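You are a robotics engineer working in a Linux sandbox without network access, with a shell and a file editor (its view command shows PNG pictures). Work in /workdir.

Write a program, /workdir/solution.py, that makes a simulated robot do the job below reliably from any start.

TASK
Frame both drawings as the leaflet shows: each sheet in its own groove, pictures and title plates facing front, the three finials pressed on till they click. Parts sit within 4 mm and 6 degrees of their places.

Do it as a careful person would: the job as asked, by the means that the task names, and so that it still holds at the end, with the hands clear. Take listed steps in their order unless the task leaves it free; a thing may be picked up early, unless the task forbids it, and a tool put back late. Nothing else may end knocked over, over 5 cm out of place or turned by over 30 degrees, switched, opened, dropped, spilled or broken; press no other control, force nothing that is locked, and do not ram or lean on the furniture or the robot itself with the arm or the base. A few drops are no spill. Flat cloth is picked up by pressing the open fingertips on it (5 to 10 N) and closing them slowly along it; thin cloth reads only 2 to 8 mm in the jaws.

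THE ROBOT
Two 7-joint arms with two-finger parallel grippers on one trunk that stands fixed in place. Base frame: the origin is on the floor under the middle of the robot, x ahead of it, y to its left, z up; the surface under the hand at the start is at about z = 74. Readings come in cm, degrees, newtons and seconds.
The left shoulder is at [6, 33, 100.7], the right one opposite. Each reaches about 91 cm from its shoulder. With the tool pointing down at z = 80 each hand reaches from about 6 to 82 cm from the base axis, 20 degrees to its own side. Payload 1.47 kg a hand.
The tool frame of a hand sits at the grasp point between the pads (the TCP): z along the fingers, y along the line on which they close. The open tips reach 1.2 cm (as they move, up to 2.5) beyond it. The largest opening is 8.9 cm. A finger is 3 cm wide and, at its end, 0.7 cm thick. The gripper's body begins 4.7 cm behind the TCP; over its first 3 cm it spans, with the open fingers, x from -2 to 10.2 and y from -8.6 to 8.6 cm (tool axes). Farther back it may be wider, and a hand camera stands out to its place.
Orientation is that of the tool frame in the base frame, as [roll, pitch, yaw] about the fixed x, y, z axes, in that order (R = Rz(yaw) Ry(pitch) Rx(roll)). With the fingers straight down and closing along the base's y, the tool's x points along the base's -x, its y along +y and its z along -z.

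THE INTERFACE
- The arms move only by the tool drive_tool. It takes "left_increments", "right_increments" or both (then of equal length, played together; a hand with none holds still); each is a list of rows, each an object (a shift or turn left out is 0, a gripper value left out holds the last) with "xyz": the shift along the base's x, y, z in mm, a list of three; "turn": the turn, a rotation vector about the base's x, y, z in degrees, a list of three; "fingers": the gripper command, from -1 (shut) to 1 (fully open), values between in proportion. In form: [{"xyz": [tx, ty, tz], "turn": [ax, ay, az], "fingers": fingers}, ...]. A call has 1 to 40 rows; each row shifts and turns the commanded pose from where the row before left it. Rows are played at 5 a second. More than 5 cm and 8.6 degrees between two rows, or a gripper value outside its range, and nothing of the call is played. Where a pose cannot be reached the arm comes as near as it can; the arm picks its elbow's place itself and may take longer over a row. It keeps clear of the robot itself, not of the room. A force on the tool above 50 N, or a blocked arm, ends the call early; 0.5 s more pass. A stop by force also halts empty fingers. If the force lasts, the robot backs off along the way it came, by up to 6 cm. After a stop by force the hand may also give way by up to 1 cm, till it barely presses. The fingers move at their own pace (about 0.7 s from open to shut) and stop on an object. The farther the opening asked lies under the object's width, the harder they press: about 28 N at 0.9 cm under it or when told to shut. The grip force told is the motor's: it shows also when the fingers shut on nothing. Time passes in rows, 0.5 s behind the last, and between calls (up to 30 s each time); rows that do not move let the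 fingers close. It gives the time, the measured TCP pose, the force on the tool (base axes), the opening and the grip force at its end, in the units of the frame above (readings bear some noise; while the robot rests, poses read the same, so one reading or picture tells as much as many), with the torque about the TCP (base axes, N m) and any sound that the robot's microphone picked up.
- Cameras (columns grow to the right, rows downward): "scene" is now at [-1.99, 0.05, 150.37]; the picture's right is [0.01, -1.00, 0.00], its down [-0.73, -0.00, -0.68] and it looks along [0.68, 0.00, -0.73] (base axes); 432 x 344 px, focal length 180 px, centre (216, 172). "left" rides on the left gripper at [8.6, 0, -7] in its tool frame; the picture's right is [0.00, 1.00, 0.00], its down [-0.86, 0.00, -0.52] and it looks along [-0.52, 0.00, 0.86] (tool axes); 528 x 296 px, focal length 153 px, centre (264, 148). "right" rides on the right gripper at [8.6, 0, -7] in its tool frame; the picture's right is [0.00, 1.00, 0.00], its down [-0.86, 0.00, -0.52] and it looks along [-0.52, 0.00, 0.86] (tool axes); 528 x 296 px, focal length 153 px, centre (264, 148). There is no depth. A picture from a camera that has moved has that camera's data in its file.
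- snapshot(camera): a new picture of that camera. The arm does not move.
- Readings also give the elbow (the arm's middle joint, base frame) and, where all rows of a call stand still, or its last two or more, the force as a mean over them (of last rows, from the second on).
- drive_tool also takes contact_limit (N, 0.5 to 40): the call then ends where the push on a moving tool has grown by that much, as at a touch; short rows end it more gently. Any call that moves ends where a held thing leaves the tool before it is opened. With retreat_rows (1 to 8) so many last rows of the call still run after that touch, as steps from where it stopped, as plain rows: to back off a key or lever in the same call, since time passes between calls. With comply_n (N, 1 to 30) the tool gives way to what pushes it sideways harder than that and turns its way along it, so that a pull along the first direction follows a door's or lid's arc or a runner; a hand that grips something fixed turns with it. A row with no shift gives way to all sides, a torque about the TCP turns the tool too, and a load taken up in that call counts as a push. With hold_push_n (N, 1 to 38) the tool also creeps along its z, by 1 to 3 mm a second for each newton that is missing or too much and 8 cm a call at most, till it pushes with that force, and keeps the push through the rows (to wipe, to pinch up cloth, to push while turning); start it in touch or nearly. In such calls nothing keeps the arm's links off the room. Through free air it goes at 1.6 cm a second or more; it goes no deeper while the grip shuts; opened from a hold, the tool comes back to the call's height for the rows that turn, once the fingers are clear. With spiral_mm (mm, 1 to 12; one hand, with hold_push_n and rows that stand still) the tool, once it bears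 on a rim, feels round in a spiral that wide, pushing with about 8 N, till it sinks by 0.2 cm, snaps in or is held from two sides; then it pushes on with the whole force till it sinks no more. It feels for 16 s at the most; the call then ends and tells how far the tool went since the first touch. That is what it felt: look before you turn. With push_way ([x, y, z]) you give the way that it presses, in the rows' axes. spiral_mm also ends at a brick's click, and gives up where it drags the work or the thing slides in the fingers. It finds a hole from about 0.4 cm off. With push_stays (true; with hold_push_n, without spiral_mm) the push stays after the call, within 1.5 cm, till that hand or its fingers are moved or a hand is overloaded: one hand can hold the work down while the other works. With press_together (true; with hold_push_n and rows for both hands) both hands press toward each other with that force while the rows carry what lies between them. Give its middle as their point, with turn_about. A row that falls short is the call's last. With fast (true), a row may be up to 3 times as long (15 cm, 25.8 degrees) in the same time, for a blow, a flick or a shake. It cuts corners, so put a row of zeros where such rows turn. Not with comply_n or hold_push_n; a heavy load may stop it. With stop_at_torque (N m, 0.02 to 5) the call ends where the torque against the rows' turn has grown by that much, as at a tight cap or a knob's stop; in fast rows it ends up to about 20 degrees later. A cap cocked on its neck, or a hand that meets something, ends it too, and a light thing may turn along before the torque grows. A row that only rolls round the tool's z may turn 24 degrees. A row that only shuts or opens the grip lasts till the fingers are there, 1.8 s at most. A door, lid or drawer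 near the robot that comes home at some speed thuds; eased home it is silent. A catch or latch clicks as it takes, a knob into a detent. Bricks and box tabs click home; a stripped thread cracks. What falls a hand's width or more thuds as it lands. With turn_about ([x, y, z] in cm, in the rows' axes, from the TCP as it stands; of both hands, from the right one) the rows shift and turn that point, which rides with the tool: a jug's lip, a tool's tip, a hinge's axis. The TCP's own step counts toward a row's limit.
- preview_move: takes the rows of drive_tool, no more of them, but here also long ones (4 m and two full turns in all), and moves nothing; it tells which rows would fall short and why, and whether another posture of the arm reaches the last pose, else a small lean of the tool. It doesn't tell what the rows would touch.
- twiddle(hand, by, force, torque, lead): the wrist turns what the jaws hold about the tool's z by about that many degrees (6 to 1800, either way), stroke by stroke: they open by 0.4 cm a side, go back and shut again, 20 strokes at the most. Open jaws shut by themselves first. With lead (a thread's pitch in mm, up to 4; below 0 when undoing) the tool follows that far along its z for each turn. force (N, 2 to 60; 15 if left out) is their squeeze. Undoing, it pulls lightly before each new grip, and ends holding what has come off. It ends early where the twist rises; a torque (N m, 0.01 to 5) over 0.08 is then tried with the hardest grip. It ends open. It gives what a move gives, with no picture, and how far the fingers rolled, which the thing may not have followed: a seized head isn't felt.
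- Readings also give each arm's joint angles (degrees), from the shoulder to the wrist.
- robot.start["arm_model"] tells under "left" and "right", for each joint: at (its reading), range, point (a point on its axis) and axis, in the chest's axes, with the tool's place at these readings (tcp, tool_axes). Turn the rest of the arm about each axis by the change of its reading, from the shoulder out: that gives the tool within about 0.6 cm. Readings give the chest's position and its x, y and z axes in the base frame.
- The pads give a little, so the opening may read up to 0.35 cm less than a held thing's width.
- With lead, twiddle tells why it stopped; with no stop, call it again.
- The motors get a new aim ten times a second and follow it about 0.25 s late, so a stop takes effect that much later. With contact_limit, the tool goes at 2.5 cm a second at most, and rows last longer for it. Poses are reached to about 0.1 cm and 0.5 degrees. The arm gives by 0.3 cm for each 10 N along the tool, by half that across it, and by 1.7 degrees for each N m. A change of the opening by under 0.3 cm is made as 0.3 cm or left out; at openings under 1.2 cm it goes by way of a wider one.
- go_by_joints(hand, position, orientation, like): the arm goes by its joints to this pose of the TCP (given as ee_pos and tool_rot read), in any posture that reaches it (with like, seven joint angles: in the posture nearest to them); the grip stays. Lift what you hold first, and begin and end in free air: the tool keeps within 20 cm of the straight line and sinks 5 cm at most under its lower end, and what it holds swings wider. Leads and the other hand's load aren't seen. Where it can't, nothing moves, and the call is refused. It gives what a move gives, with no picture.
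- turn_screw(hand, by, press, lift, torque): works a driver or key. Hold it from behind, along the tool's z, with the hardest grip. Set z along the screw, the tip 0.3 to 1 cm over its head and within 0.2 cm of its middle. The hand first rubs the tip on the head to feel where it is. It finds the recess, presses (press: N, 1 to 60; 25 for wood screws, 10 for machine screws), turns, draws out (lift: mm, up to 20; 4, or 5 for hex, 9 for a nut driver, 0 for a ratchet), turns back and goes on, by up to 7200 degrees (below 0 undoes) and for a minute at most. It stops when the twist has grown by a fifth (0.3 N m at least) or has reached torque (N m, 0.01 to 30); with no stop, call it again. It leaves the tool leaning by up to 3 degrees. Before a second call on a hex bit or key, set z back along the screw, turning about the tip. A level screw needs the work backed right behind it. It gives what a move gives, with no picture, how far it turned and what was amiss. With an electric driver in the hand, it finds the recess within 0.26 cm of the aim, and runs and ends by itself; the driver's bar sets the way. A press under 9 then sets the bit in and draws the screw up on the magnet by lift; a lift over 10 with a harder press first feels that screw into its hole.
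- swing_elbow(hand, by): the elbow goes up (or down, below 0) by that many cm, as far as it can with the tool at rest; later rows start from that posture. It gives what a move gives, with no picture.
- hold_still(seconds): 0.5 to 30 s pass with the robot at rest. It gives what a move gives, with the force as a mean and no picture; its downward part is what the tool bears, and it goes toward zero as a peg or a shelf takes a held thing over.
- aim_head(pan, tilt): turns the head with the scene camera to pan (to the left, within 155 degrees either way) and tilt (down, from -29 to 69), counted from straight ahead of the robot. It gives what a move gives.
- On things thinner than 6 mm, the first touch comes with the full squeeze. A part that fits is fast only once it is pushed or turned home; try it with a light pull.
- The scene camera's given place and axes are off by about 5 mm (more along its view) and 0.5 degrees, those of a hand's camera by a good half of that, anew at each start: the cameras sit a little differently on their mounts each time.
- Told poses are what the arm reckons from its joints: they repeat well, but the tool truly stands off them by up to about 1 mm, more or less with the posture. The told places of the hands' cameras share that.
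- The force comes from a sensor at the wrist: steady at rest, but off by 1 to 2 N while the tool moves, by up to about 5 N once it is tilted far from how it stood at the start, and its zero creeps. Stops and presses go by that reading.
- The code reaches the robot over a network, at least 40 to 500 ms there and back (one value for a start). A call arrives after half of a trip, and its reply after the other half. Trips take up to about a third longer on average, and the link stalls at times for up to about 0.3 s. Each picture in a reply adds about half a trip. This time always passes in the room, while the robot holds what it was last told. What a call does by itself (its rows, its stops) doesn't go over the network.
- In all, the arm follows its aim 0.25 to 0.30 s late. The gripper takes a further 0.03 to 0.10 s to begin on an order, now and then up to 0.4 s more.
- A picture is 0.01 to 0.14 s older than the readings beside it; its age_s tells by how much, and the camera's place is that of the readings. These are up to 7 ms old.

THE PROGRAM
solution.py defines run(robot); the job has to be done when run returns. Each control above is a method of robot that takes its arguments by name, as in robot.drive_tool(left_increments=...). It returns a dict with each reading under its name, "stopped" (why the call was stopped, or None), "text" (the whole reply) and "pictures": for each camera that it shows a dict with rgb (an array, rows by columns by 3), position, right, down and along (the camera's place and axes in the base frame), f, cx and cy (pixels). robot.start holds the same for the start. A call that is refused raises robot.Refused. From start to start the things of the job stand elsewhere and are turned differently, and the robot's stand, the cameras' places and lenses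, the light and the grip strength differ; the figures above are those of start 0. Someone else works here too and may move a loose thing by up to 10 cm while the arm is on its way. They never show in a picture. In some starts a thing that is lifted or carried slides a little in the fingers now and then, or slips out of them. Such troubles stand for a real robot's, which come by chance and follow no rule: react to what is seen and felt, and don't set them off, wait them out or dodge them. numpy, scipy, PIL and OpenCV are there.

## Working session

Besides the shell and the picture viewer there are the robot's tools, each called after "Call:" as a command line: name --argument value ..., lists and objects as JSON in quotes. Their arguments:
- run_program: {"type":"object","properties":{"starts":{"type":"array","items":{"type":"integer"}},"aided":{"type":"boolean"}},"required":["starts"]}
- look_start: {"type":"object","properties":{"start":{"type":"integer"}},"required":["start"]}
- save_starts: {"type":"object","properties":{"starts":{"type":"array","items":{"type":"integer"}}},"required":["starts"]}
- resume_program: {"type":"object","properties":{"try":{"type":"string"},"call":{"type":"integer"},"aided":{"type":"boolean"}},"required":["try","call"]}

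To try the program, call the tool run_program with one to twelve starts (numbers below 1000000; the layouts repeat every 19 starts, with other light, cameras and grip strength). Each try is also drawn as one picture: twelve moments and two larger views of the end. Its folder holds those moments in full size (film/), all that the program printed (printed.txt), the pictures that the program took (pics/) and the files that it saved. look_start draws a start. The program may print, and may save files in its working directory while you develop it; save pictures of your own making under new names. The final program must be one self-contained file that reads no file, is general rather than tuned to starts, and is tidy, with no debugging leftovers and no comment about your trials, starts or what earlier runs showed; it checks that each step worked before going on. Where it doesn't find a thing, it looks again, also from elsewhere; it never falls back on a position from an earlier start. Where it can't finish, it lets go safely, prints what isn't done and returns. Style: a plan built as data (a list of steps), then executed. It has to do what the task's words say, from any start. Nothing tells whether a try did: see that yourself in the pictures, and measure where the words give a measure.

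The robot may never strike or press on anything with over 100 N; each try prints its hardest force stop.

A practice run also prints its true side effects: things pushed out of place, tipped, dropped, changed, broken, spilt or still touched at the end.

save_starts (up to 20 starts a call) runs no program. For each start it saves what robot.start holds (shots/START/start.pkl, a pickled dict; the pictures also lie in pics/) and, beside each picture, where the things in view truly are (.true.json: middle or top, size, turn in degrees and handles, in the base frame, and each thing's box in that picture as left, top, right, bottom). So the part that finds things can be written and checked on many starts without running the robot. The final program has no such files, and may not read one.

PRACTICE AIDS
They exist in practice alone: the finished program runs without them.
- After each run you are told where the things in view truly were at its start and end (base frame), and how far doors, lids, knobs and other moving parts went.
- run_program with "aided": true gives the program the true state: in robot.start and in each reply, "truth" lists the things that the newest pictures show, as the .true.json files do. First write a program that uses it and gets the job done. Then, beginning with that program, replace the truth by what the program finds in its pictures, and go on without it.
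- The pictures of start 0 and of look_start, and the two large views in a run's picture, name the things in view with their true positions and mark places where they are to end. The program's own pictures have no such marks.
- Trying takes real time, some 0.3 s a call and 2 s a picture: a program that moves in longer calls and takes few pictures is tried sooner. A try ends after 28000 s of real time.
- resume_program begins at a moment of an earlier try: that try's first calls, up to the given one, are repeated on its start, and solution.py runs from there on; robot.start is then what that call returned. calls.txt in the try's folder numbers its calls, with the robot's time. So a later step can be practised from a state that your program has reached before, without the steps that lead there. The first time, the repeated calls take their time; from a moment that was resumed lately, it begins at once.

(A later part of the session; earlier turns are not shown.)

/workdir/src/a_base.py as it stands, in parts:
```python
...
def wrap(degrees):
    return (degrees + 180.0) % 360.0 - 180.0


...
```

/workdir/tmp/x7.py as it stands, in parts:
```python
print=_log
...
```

```bash
cd /workdir && ls && wc -l src/*.py && cat src/z_plan.py && cat mk.sh && cat devlog.py
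```

```text
cases.py
cs.sh
dev0.py
devlog.py
dv.py
ed.py
geo.py
go.sh
kin.py
lg.sh
lib0.py
mk.sh
mont.py
old
pics
py
res.py
runs
shots
sl.sh
solution.py
src
start0
sumlog.py
t
tmp
tools.py
   124 src/a_base.py
   213 src/b_arm.py
   234 src/c_shapes.py
   259 src/d_sight.py
   107 src/e_hunt.py
   149 src/f_parts.py
    79 src/g_shop.py
   187 src/h_motion.py
   362 src/i_find.py
   158 src/j_plinth.py
   393 src/k_fit.py
   318 src/l_sheets.py
    85 src/z_plan.py
  2668 total


# ---------------------------------------------------------------------------- the plan

Step = namedtuple("Step", "stage words action arguments")
TRIES, ROUNDS = 6, 3
SHEETS = ("backing", "drawing", "mount", "pane")


def clear_hands(shop):
    for hand in shop.hands.values():
        park(shop, hand)


def make_plan():
    """The steps in the leaflet's order. Those of one stage may be done in any order."""
    def stage(kind, places, action=fit_part):
        return [Step(kind, f"fit the {place} {kind}", action, (f"{place} {kind}",)) for place in places]

    return [Step("survey", "find the kit", survey, ()),
            Step("plinth", "set the plinth ready", bring_plinth, ()),
            *stage("post", ("left", "right", "middle")),
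            *[step for kind in SHEETS for step in stage(kind, SIGNS)],
            *stage("rail", ("top",)),
            *stage("finial", ("right", "left", "middle"), press_finial),
            *stage("title plate", SIGNS),
            Step("end", "take the hands clear", clear_hands, ())]


def regain(shop):
    """After trouble: takes the hands out of the way and looks for what has been moved."""
    for hand in shop.hands.values():
        hand.aim = hand.pose
        for part in shop.carried_by(hand):
            if hand.opening < 0.12:
                part.lose()
    clear_hands(shop)
    find_stands(shop)


def empty_hands(shop):
    """Puts down what a hand still holds and takes the hands clear."""
    with contextlib.suppress(Trouble):
        for part in shop.parts.values():
            if part.held:
                put_aside(shop, part.carrier, part)
        clear_hands(shop)


def attempt(shop, step):
    """Does one step, trying again after trouble; tells whether it is done."""
    for _ in range(TRIES):
        try:
            step.action(shop, *step.arguments)
            return True
        except Trouble as trouble:
            print(f"{step.words}: {trouble}")
            if isinstance(trouble, Blocked):
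                break
        with contextlib.suppress(Trouble):
            regain(shop)
    empty_hands(shop)
    return False


def finish_stage(shop, waiting):
    """Takes the steps of the first stage off the list as they get done; tells whether all are.
    A sheet that is not to be had may be hemmed in by the others, which are then fitted before it."""
    stage = [step for step in waiting if step.stage == waiting[0].stage]
    sheets = [step for step in waiting if step.stage in SHEETS and stage[0].stage in SHEETS]
    for step in stage * ROUNDS + sheets * 2:
        if step in waiting and attempt(shop, step):
            waiting.remove(step)
        if not set(stage) & set(waiting):
            return True
    return False


def run(robot):
    shop, waiting = Shop(robot), make_plan()
    while waiting:
        if not finish_stage(shop, waiting):
            print("Not done: " + "; ".join(step.words for step in waiting))
            return
    print("The frame is built.")
#!/bin/bash
# usage: mk.sh [extra.py ...]  -> solution.py (sources + logging)
cat src/[a-z]_*.py devlog.py "$@" > solution.py


# ---- dev logging
import pickle as _pk, time as _tm, traceback as _tb
np.set_printoptions(precision=2,suppress=True,linewidth=200)
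_LOG=open('log.txt','w'); _N=[0,0]; _S=[None]
def _log(*a): _LOG.write(' '.join(map(str,a))+'\n'); _LOG.flush()
def _state(shop):
    def car(b): return None if b.carrier is None else getattr(b.carrier,'name',None) or b.carrier.side
    return {'bodies':{b.name:(b.place,car(b),getattr(b,'last_seen',None),getattr(b,'gripped',None),getattr(b,'doubt',None)) for b in [shop.plinth,shop.leaflet,*shop.racks.values(),*shop.parts.values()]},
            'pics':{n:p.picture for n,p in shop.parts.items()},'cloth':[t.pose for t in shop.cloth],'cams':{n:(c.offset,c.white) for n,c in shop.cameras.items()},'aims':{n:h.aim for n,h in shop.hands.items()}}
_call=Link.call
def _c(self,name,**k):
    _N[1]+=1; o=_call(self,name,**k); sd=k.get('hand') or ('left' if 'left_increments' in k else 'right'); rows=k.get(sd+'_increments',[])
    _log(f"   c{_N[1]} t{o['t']:.1f} {name[:5]} {sd[0]} n{len(rows)}",o[sd+'_ee_pos'],'F',o[sd+'_contact_force'],'op',o[sd+'_opening'],(o['stopped'] or '')[:45],o.get('heard') or '')
    return o
Link.call=_c
_ask=Link.ask
def _a(self,name,**k):
    if name!='preview_move': return _ask(self,name,**k)
    _N[1]+=1; o=_ask(self,name,**k)
    if any('short' in x for x in o): _log(f'  PREVIEW c{_N[1]} n{len([*k.values()][0])}',o['text'][:200])
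    return o
Link.ask=_a
def _look(self,name):
    _S[0]=self; got={}
    rb=self.link.robot
    class P:
        def snapshot(_,camera): got['o']=rb.snapshot(camera=camera); return got['o']
    self.link.robot=P()
    try: v=_look0(self,name)
    finally: self.link.robot=rb
    _N[0]+=1; _N[1]+=1; v.n=_N[0]; v.truth=got['o'].get('truth'); _T[0]=v.truth
    _pk.dump({'pic':got['o']['pictures'][name],'cam':name,'last':{k:x for k,x in self.link.last.items() if k not in('pictures','arm_model')},'truth':v.truth,'state':_state(self)},open(f'v{_N[0]:03d}.pkl','wb'))
    _log(f'   c{_N[1]} view {_N[0]} {name}'); return v
_look0=Shop.look; Shop.look=_look; _T=[None]
def _err(b):
    if not _T[0] or not b.known: return ''
    key={'drawing':'study','pane':'pane','plate':'plate','plinth':'plinth'}.get(getattr(getattr(b,'kind',None),'name','plinth'),getattr(getattr(b,'kind',None),'name',''))
    m=b.middle if b.shape is not PLINTH else apply(b.pose,-1.2*Z); c=[t for t in _T[0] if key in t['name']]
    if not c: return ''
    t=min(c,key=lambda t:np.linalg.norm(m-t['centre'])); return f"err {m-t['centre']} yaw {wrap(bearing(b.pose[:3,0])-t['yaw']):.1f} tilt {t['tilt']}"
def _wrap(name,fmt):
    f=globals()[name]
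    def g(*a,**k):
        t0=_tm.process_time(); pre=fmt(a,None,True) if fmt.__code__.co_argcount==3 else None
        try: r=f(*a,**k)
        except Trouble as e: _log(f' !{name}: {e}'); raise
        _log(f' {name}',fmt(a,r,pre) if fmt.__code__.co_argcount==3 else fmt(a,r),f'[{_tm.process_time()-t0:.1f}s]'); return r
    globals()[name]=g
_wrap('anchor',lambda a,r:f'{a[1].name} share {r.share:.2f} len {r.length:.0f} at {a[1].pose[:3,3]} {bearing(a[1].pose[:3,0]):.1f} '+(_err(a[1]) if a[1].shape is PLINTH else ''))
_wrap('presence',lambda a,r:f'{a[1].name} {r:.2f}')
_wrap('hunt',lambda a,r:f'{a[1].name} {r.merit:.2f} {apply(r.pose,a[1].shape.middle)} up {r.pose[2,:3]}')
_wrap('best_way_round',lambda a,r:f'{a[1].name} {r.merit:.2f} {apply(r.pose,a[1].shape.middle)} up {r.pose[2,:3]}')
_wrap('stripes',lambda a,r:f'{r}')
_wrap('inspect',lambda a,r:f'{a[1].name} {r} '+_err(a[1]))
_wrap('find_stand',lambda a,r:f'{a[1].name} {r} '+(f'{a[1].pose[:3,3]} {bearing(a[1].pose[:3,0]):.1f}' if r else ''))
_wrap('learn_mount',lambda a,r:f'{untwist(a[1][0].camera.offset)}')
_wrap('best_slide',lambda a,r:r.hand and f'{r.hand.side} cost {r.cost:.0f} {"press" if r.hold.width else "push"} op {r.hold.opening} lean {lean(r.course[0]@r.hold.tool):.0f} by {between(r.course[0],r.course[-1])[0]}')
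_wrap('choose_carry',lambda a,r:r is not None and f'{r.hand.side} cost {r.cost:.1f} hold {r.hold.cost} w {r.hold.width} cam {bearing(r.take[:3,0]):.0f} lean {lean(r.take):.0f} -> {bearing(r.leave[:3,0]):.0f} {lean(r.leave):.0f} {bool(r.stopover)}'+(f' LIFT op {r.lift.opening}' if r.lift else ''))
_wrap('best_lift',lambda a,r:f'{apply(a[2],a[1].shape.middle)} {r.cost:.1f} '+(f'{r.hand.side} pry {r.lift.pried} lean {lean(r.lift.path[1]):.0f}' if r.hand else ''))
_wrap('resemblance',lambda a,r:f'{r:.2f}')
_wrap('drag',lambda a,r:f'{a[1].middle} {bearing(a[1].pose[:3,2]):.0f}')
_wrap('measure',lambda a,r,pre:a[2].place.copy() if pre is True else f'{a[2].name} moved in tool {untwist(a[2].place@inverse(pre))} over seat {untwist(inverse(seat_of(a[0],a[2]))@a[2].pose)[:5]} '+_err(a[2]))
_attempt=attempt
def attempt(shop,step):
    _S[0]=shop
    if _FROM:
        if step.words!=_FROM[0]: return True
        st=_pk.loads(_FROM.pop()); _FROM.clear()
        B={b.name:b for b in [shop.leaflet,shop.plinth,*shop.racks.values(),*shop.parts.values()]}; B.update(shop.hands); B['rail']=B['top rail']
        for n,(pl,car,ls,gr,*db) in st['bodies'].items(): B[n].place,B[n].carrier,B[n].last_seen,B[n].gripped,B[n].doubt=pl,B.get(car),ls,gr,(db or [None])[0]
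        for n,(o,w) in st['cams'].items(): shop.cameras[n].offset,shop.cameras[n].white=o,w
        for n,p in st.get('pics',{}).items(): B[n].picture=p
        shop.cloth=[Placed(TUFT,p) for p in st.get('cloth',[])]
        for n,a in st['aims'].items(): shop.hands[n].aim=a
        if not shop.leaflet.known: shop.leaflet.put(shift(max(b.middle[0] for b in shop.racks.values()) + 15.7, shop.midline, TABLE) @ spin(Y, 30) @ spin(Z, -90))
    _log('STEP',step.words,f'c{_N[1]}'); _pk.dump(_state(shop),open(f'state_c{_N[1]}.pkl','wb'))
    ok=_attempt(shop,step); _log('DONE' if ok else 'FAILED',step.words)
    return ok or (_SKIP and 'post' not in step.words and 'kit' not in step.words and 'plinth' not in step.words)
_FROM=[]; _SKIP=False
_regain=regain
def regain(shop):
    _log(' REGAIN'); _regain(shop)
_wrap('insert',lambda a,r:f'{a[2].name} height {height_over_seat(a[0],a[2]):.2f}')
_wrap('insert_plate',lambda a,r:f'{a[2].name} height {height_over_seat(a[0],a[2]):.2f} gap {a[0].obstacles(a[1],a[2],a[0].plinth).gap(gripper(5.6),a[1].pose):.2f}')
_run=run
def run(robot):
    _pk.dump({k:v for k,v in robot.start.items() if k!='pictures'},open('start.pkl','wb'))
    try: _run(robot)
    except SystemExit: pass
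    except Exception: print(_tb.format_exc()[-900:]); _log(_tb.format_exc())
    print('calls',_N[1],'views',_N[0],'cpu',round(_tm.process_time()))
_cs=check_seated
def check_seated(shop,hand,part):
    got=[]; lk=shop.look; shop.look=lambda n:(got.append(lk(n)),got[-1])[1]
    try: _cs(shop,hand,part)
    finally:
        del shop.look
        if got and part.known:
            at=part.pose; f=fit_edges([(part.shape,SAME)],at,[0.25,0.25,0.3,3,2,2] if part.shape.radius<5 else [0.2,0.2,0.3,1,0.5,1],got,shop.things(part),pose(part.middle))
            _log(f' seated {part.name} share {f.share:.2f} len {f.length:.0f} off {apply(inverse(at)@f.pose,part.shape.middle)-part.shape.middle} {apart(at,f.pose)[1]:.1f}')
```

```bash
cd /workdir && cat src/[a-z]_*.py > tmp/clean.py && python3 -m py_compile tmp/clean.py && (python3 -m pyflakes tmp/clean.py 2>&1 | head); python3 - <<'E'
import ast,builtins,re
s=open('/workdir/tmp/clean.py').read()
t=ast.parse(s)
names=[n.id for n in ast.walk(t) if isinstance(n,ast.Name) and isinstance(n.ctx,ast.Load)]
attrs=[n.attr for n in ast.walk(t) if isinstance(n,ast.Attribute)]
defs=[n.name for n in ast.walk(t) if isinstance(n,(ast.FunctionDef,ast.ClassDef))]
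print('unused defs',[d for d in defs if d not in names and d not in attrs and not d.startswith('__')])
stores={n.id for n in ast.walk(t) if isinstance(n,ast.Name) and isinstance(n.ctx,ast.Store)}|{a.arg for n in ast.walk(t) if isinstance(n,ast.arguments) for a in n.args+n.kwonlyargs+[x for x in (n.vararg,n.kwarg) if x]}|set(defs)|{(a.asname or a.name).split('.')[0] for n in ast.walk(t) if isinstance(n,(ast.Import,ast.ImportFrom)) for a in n.names}|{n.name for n in ast.walk(t) if isinstance(n,ast.ExceptHandler)}
print('undefined',{n for n in names if n not in stores and not hasattr(builtins,n)})
top={x.id for n in t.body if isinstance(n,ast.Assign) for tt in n.targets for x in ast.walk(tt) if isinstance(x,ast.Name)}
print('unused consts',[x for x in top if x not in names])
print('max line',max(map(len,s.splitlines())))
E
cat src/a_base.py src/b_arm.py
```

```text
python3.13: No module named pyflakes
unused defs ['wrap', 'run']
undefined set()
unused consts []
max line 141
"""Builds the standing double picture frame of the leaflet.

Lengths are in cm and angles in degrees; poses are 4 x 4 matrices in the base frame.
"""
import contextlib
import functools
import itertools
from collections import namedtuple

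import cv2
import numpy as np
from scipy import sparse
from scipy.sparse.csgraph import dijkstra
from scipy.spatial import ConvexHull
from scipy.spatial.transform import Rotation

# ---------------------------------------------------------------------------- poses

X, Y, Z = np.eye(3)
SAME = np.eye(4)


class Trouble(Exception):
    """Something did not go as planned; the step at hand may be tried again."""


class Slipped(Trouble):
    """The thing in the hand is gone."""


class Blocked(Trouble):
    """Trying again at once is no use; other steps may clear the way."""


def unit(v):
    v = np.asarray(v, float)
    return v / np.linalg.norm(v)


def pose(place=(0, 0, 0), axes=None):
    result = np.eye(4)
    result[:3, 3] = place
    if axes is not None:
        result[:3, :3] = axes
    return result


def shift(x=0.0, y=0.0, z=0.0):
    return pose((x, y, z))


def spin(axis, degrees):
    return pose(axes=Rotation.from_rotvec(unit(axis) * degrees, degrees=True).as_matrix())


def inverse(a):
    return pose(-a[:3, :3].T @ a[:3, 3], a[:3, :3].T)


def apply(a, points):
    return np.asarray(points, float) @ a[:3, :3].T + a[:3, 3]


def moved(a, by):
    return pose(a[:3, 3] + by, a[:3, :3])


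def at_height(a, z):
    return moved(a, Z * (z - a[2, 3]))


def levelled(a, z):
    """The pose that stands upright at a height, where and as turned as the given one."""
    return at_height(pose(a[:3, 3]) @ spin(Z, bearing(a[:3, 0])), z)


def twist(six):
    """The pose of a shift (three values) and a rotation vector in degrees (three more), or many such poses."""
    result = np.tile(SAME, np.shape(six)[:-1] + (1, 1))
    result[..., :3, 3] = six[..., :3]
    result[..., :3, :3] = Rotation.from_rotvec(six[..., 3:], degrees=True).as_matrix()
    return result


def untwist(a):
    return np.r_[a[:3, 3], Rotation.from_matrix(a[:3, :3]).as_rotvec(degrees=True)]


def between(a, b):
    """The shift and the turn, in base axes, that lead from pose a to pose b."""
    return b[:3, 3] - a[:3, 3], Rotation.from_matrix(b[:3, :3] @ a[:3, :3].T).as_rotvec(degrees=True)


def apart(a, b):
    return tuple(float(np.linalg.norm(part)) for part in between(a, b))


def blend(a, b, share):
    way, turn = between(a, b)
    return pose(a[:3, 3] + share * way, Rotation.from_rotvec(share * turn, degrees=True).as_matrix() @ a[:3, :3])


def wrap(degrees):
    return (degrees + 180.0) % 360.0 - 180.0


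def bearing(v):
    return float(np.degrees(np.arctan2(v[1], v[0])))


def heading(degrees):
    return np.array([np.cos(np.radians(degrees)), np.sin(np.radians(degrees)), 0.0])


def frame(place, z, x):
    """The pose at a place with this z axis and its x axis as near to x as can be."""
    z = unit(z)
    x = unit(x - z * np.dot(x, z))
    return pose(place, np.column_stack([x, np.cross(z, x), z]))


def pointing_down(place, camera_side, lean=0.0):
    """A tool pose with the camera toward a bearing and the fingers leaning that way too."""
    return frame(place, -Z, heading(camera_side)) @ spin(Y, lean)


# ---------------------------------------------------------------------------- arms

FULL_OPENING = 8.9
ROW_SHIFT, ROW_TURN, MOST_ROWS = 4.0, 8.0, 40
ARM_LENGTH, WRIST_BACK, WRIST_ASIDE = 63.6, 24.7, 7.6


def tip_reach(opening):
    """How far the fingertips stand beyond the TCP."""
    return float(np.interp(opening, [0, 1, 2, 3, 4, 6, 7.5, 8.9], [2.45, 2.52, 2.54, 2.5, 2.42, 2.13, 1.76, 1.24]))


class Chain:
    """The joints of one arm, to tell beforehand what it reaches."""

    def __init__(self, start, side):
        model = start["arm_model"][side]
        chest = pose(start["chest position"], np.array(start["chest axes"]).T)
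        self.rest = np.array(model["at"])
        self.low, self.high = (np.array(model["range"], float) + (2, -2)).T
        self.low[3] = 35.0
        self.points = apply(chest, model["point"])
        self.axes = np.array([unit(chest[:3, :3] @ axis) for axis in model["axis"]])
        axes = Rotation.from_matrix(np.array(model["tool_axes"]).T).as_matrix()
        self.tool = chest @ pose(model["tcp"], axes)

    def forward(self, joints):
        """The tool's pose, and a point and the direction of each joint's axis."""
        turns = Rotation.from_rotvec(self.axes * (joints - self.rest)[:, None], degrees=True).as_matrix()
        link, points, axes = np.eye(4), [], []
        for point, axis, turn in zip(self.points, self.axes, turns):
            points.append(apply(link, point))
            axes.append(link[:3, :3] @ axis)
            link = link @ pose(point - turn @ point, turn)
        return link @ self.tool, np.array(points), np.array(axes)

    def solve(self, goal, joints):
        """Joint angles near the given ones that reach the goal and come no nearer to their stops, or None."""
        joints = np.array(joints, float)
        low, high = np.minimum(self.low, joints), np.maximum(self.high, joints)
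        for _ in range(40):
            tool, points, axes = self.forward(joints)
            way, turn = between(tool, goal)
            if np.linalg.norm(way) < 0.05 and np.linalg.norm(turn) < 0.2:
                return joints
            slope = np.vstack([np.radians(np.cross(axes, tool[:3, 3] - points)).T, 0.3 * axes.T])
            for _ in range(2):
                step = slope.T @ np.linalg.solve(slope @ slope.T + 2e-4 * np.eye(6), np.r_[way, 0.3 * turn])
                slope[:, ((joints <= low) & (step < 0)) | ((joints >= high) & (step > 0))] = 0
            joints = np.clip(joints + step * min(1.0, 25.0 / max(np.abs(step).max(), 1.0)), low, high)
        return None

    def follow(self, path, joints, leap=40):
        """The joint angles at the end of a path, or None where the arm does not go along it smoothly."""
        most_roll, least_wrist = max(75, abs(joints[2]) + 10), min(4, joints[5] - 5)
        for goal in path:
            before, joints = joints, self.solve(goal, joints)
            if joints is None or np.abs(joints - before).max() > leap or abs(joints[2]) > most_roll or joints[5] < least_wrist:
                return None
        return joints

    def span(self, goal):
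        """The way from the shoulder to the wrist."""
        return apply(goal, -WRIST_BACK * Z) - self.points[0]

    def reaches(self, goal, stretch=0.0):
        arm = self.span(goal)
        along = arm @ goal[:3, 2]
        return np.hypot(along, np.sqrt(arm @ arm - along ** 2) - WRIST_ASIDE) < ARM_LENGTH + stretch

    def within_reach(self, goal):
        """The goal, with the tool leaning outward as far as the arm needs that."""
        for _ in range(20):
            if self.reaches(goal):
                break
            goal = pose(goal[:3, 3], (spin(np.cross(self.span(goal), Z), 1.5) @ goal)[:3, :3])
        return goal


def strain(joints):
    """How awkward a posture is."""
    _, _, roll, elbow, twirl, wrist, last = np.abs(joints)
    excess = np.array([roll - 30, elbow - 138, 50 - elbow, (twirl - 50) / 2, 30 - joints[5], wrist - 135, (last - 150) / 3])
    return 0.4 * excess.clip(0).sum() + 0.03 * (excess[[1, 4, 6]].clip(0) ** 2).sum() + max(last - 166, 0)


def lean(tool):
    return float(np.degrees(np.arccos(np.clip(-tool[2, 2], -1, 1))))


def stations(start, *goals, pace=ROW_SHIFT, sweep=ROW_TURN):
    """Poses a row apart on straight lines through the goals."""
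    path = []
    for goal in goals:
        way, turn = apart(start, goal)
        count = max(1, int(np.ceil(way / pace - 1e-3)), int(np.ceil(turn / sweep - 1e-3)))
        path += [blend(start, goal, (i + 1) / count) for i in range(count)]
        start = goal
    return path


def rows_along(path):
    return [{"xyz": (10 * way).tolist(), "turn": turn.tolist()} for way, turn in map(between, path, path[1:])]


class Hand:
    """One arm with its gripper. It keeps count of the pose that it was last told."""

    def __init__(self, link, side):
        self.link, self.side = link, side
        self.sign = 1 if side == "left" else -1
        self.chain = Chain(link.robot.start, side)
        self.aim = self.pose
        self.park = pointing_down((34, 42 * self.sign, 110), 90 * self.sign)
        self.rest = self.chain.solve(self.park, (-18, -35, 0, 126, 0, 89, 72))

    def reading(self, name):
        return np.array(self.link.last[f"{self.side}_{name}"], float)

    @property
    def pose(self):
        return pose(self.reading("ee_pos"), Rotation.from_euler("xyz", self.reading("tool_rot"), degrees=True).as_matrix())

    @property
    def opening(self):
        return float(self.reading("opening"))

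    @property
    def joints(self):
        return self.reading("joint angles")

    @property
    def force(self):
        return self.reading("contact_force")

    def drive(self, rows, **options):
        reply = self.link.call("drive_tool", **{f"{self.side}_increments": rows}, **options)
        if reply["stopped"] and "left the tool" in reply["stopped"]:
            self.link.call("hold_still", seconds=1.0)
            self.aim = self.pose
            raise Slipped(f"the {self.side} hand lost what it held")
        return reply["stopped"]

    def move(self, *goals, pace=ROW_SHIFT, opening=None, rest=0, **options):
        """Goes through the goals on straight lines; tells whether something stopped it."""
        path = [self.aim] + stations(self.aim, *goals, pace=pace, sweep=min(5 * pace, ROW_TURN))
        path += [path[-1]] * rest
        for first in range(0, len(path) - 1, MOST_ROWS):
            part = path[first:first + MOST_ROWS + 1]
            rows = rows_along(part)
            if opening is not None:
                rows[0]["fingers"] = 2 * opening / FULL_OPENING - 1
            if self.drive(rows, **options):
                fine = [blend(a, b, share) for a, b in zip(part, part[1:]) for share in np.linspace(0, 1, 21)]
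                self.aim = min(fine, key=lambda p: np.dot(apart(p, self.pose), (1.0, 0.05)))
                return True
            self.aim = part[-1]
        return False

    def gets_along(self, path):
        """Whether the robot itself expects to keep to a path."""
        marks = [self.aim] + path[::-int(np.ceil(len(path) / MOST_ROWS))][::-1]
        return f"{self.side} hand would fall short" not in self.link.ask("preview_move", **{f"{self.side}_increments": rows_along(marks)})

    def corrected(self, goal):
        """The pose to tell the hand so that it comes to the goal, given by how much it misses its aim now."""
        return goal @ inverse(self.pose) @ self.aim

    def nudge(self, by, **options):
        return self.move(moved(self.aim, by), **options)

    def fingers(self, opening):
        self.drive([{"fingers": 2 * opening / FULL_OPENING - 1}])

    def swing(self, joints):
        goal = self.chain.forward(np.array(joints, float))[0]
        self.link.call("go_by_joints", hand=self.side, position=goal[:3, 3].tolist(), like=list(map(float, joints)),
                       orientation=Rotation.from_matrix(goal[:3, :3]).as_euler("xyz", degrees=True).tolist())
        self.aim = goal

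    def swing_home(self):
        """Goes to the park by the joints, which sets the posture anew. A twisted arm unwinds stretched out."""
        try:
            self.swing(self.rest)
        except Trouble:
            for joints in np.linspace(self.joints, self.rest, 3):
                self.swing((joints[0], 18, joints[2], 68, 0, 94, joints[6]))
            self.swing(self.rest)


class Link:
    """The robot with its last readings and the sounds heard since they were last asked for."""

    def __init__(self, robot):
        self.robot, self.last, self.sounds = robot, robot.start, []

    def ask(self, name, **arguments):
        try:
            return getattr(self.robot, name)(**arguments)
        except self.robot.Refused as refusal:
            raise Trouble(f"{name} was refused: {refusal}") from refusal

    def call(self, name, **arguments):
        self.last = self.ask(name, **arguments)
        if self.last.get("heard"):
            self.sounds.append(str(self.last["heard"]))
        return self.last

    def heard(self, sound):
        sounds, self.sounds = self.sounds, []
        return any(sound in one for one in sounds)
```

```bash
cd /workdir && grep -n "wrap(" src/*.py | head; python3 - <<'E'
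p='/workdir/src/a_base.py'
s=open(p).read()
d='''def wrap(degrees):
    return (degrees + 180.0) % 360.0 - 180.0


'''
assert d in s
open(p,'w').write(s.replace(d,''))
p='/workdir/devlog.py'
s=open(p).read()
s=s.replace("_LOG=open(","def wrap(d): return (d + 180.0) % 360.0 - 180.0\n_LOG=open(",1)
open(p,'w').write(s)
E
cp -r src old/src_085; ./mk.sh; python3 -m py_compile solution.py; ps aux --sort=-%cpu | head -4
```

```text
src/a_base.py:103:def wrap(degrees):
USER       PID %CPU %MEM    VSZ   RSS TTY      STAT START   TIME COMMAND
root     13423  0.5  0.0      0     0 ?        I    Dec28   3:39 [kdamond.0]
root         1  0.4  0.3  68908 15912 ?        S<Ll Dec27   8:30 /process_api --firecracker-init --addr 0.0.0.0:2024 --max-ws-buffer-size 32768 --block-local-connections --log-vsock-port 5002 --control-vsock-port 5001 --listen-vsock-port 2024 --tcp-readiness-only --auth-required
```

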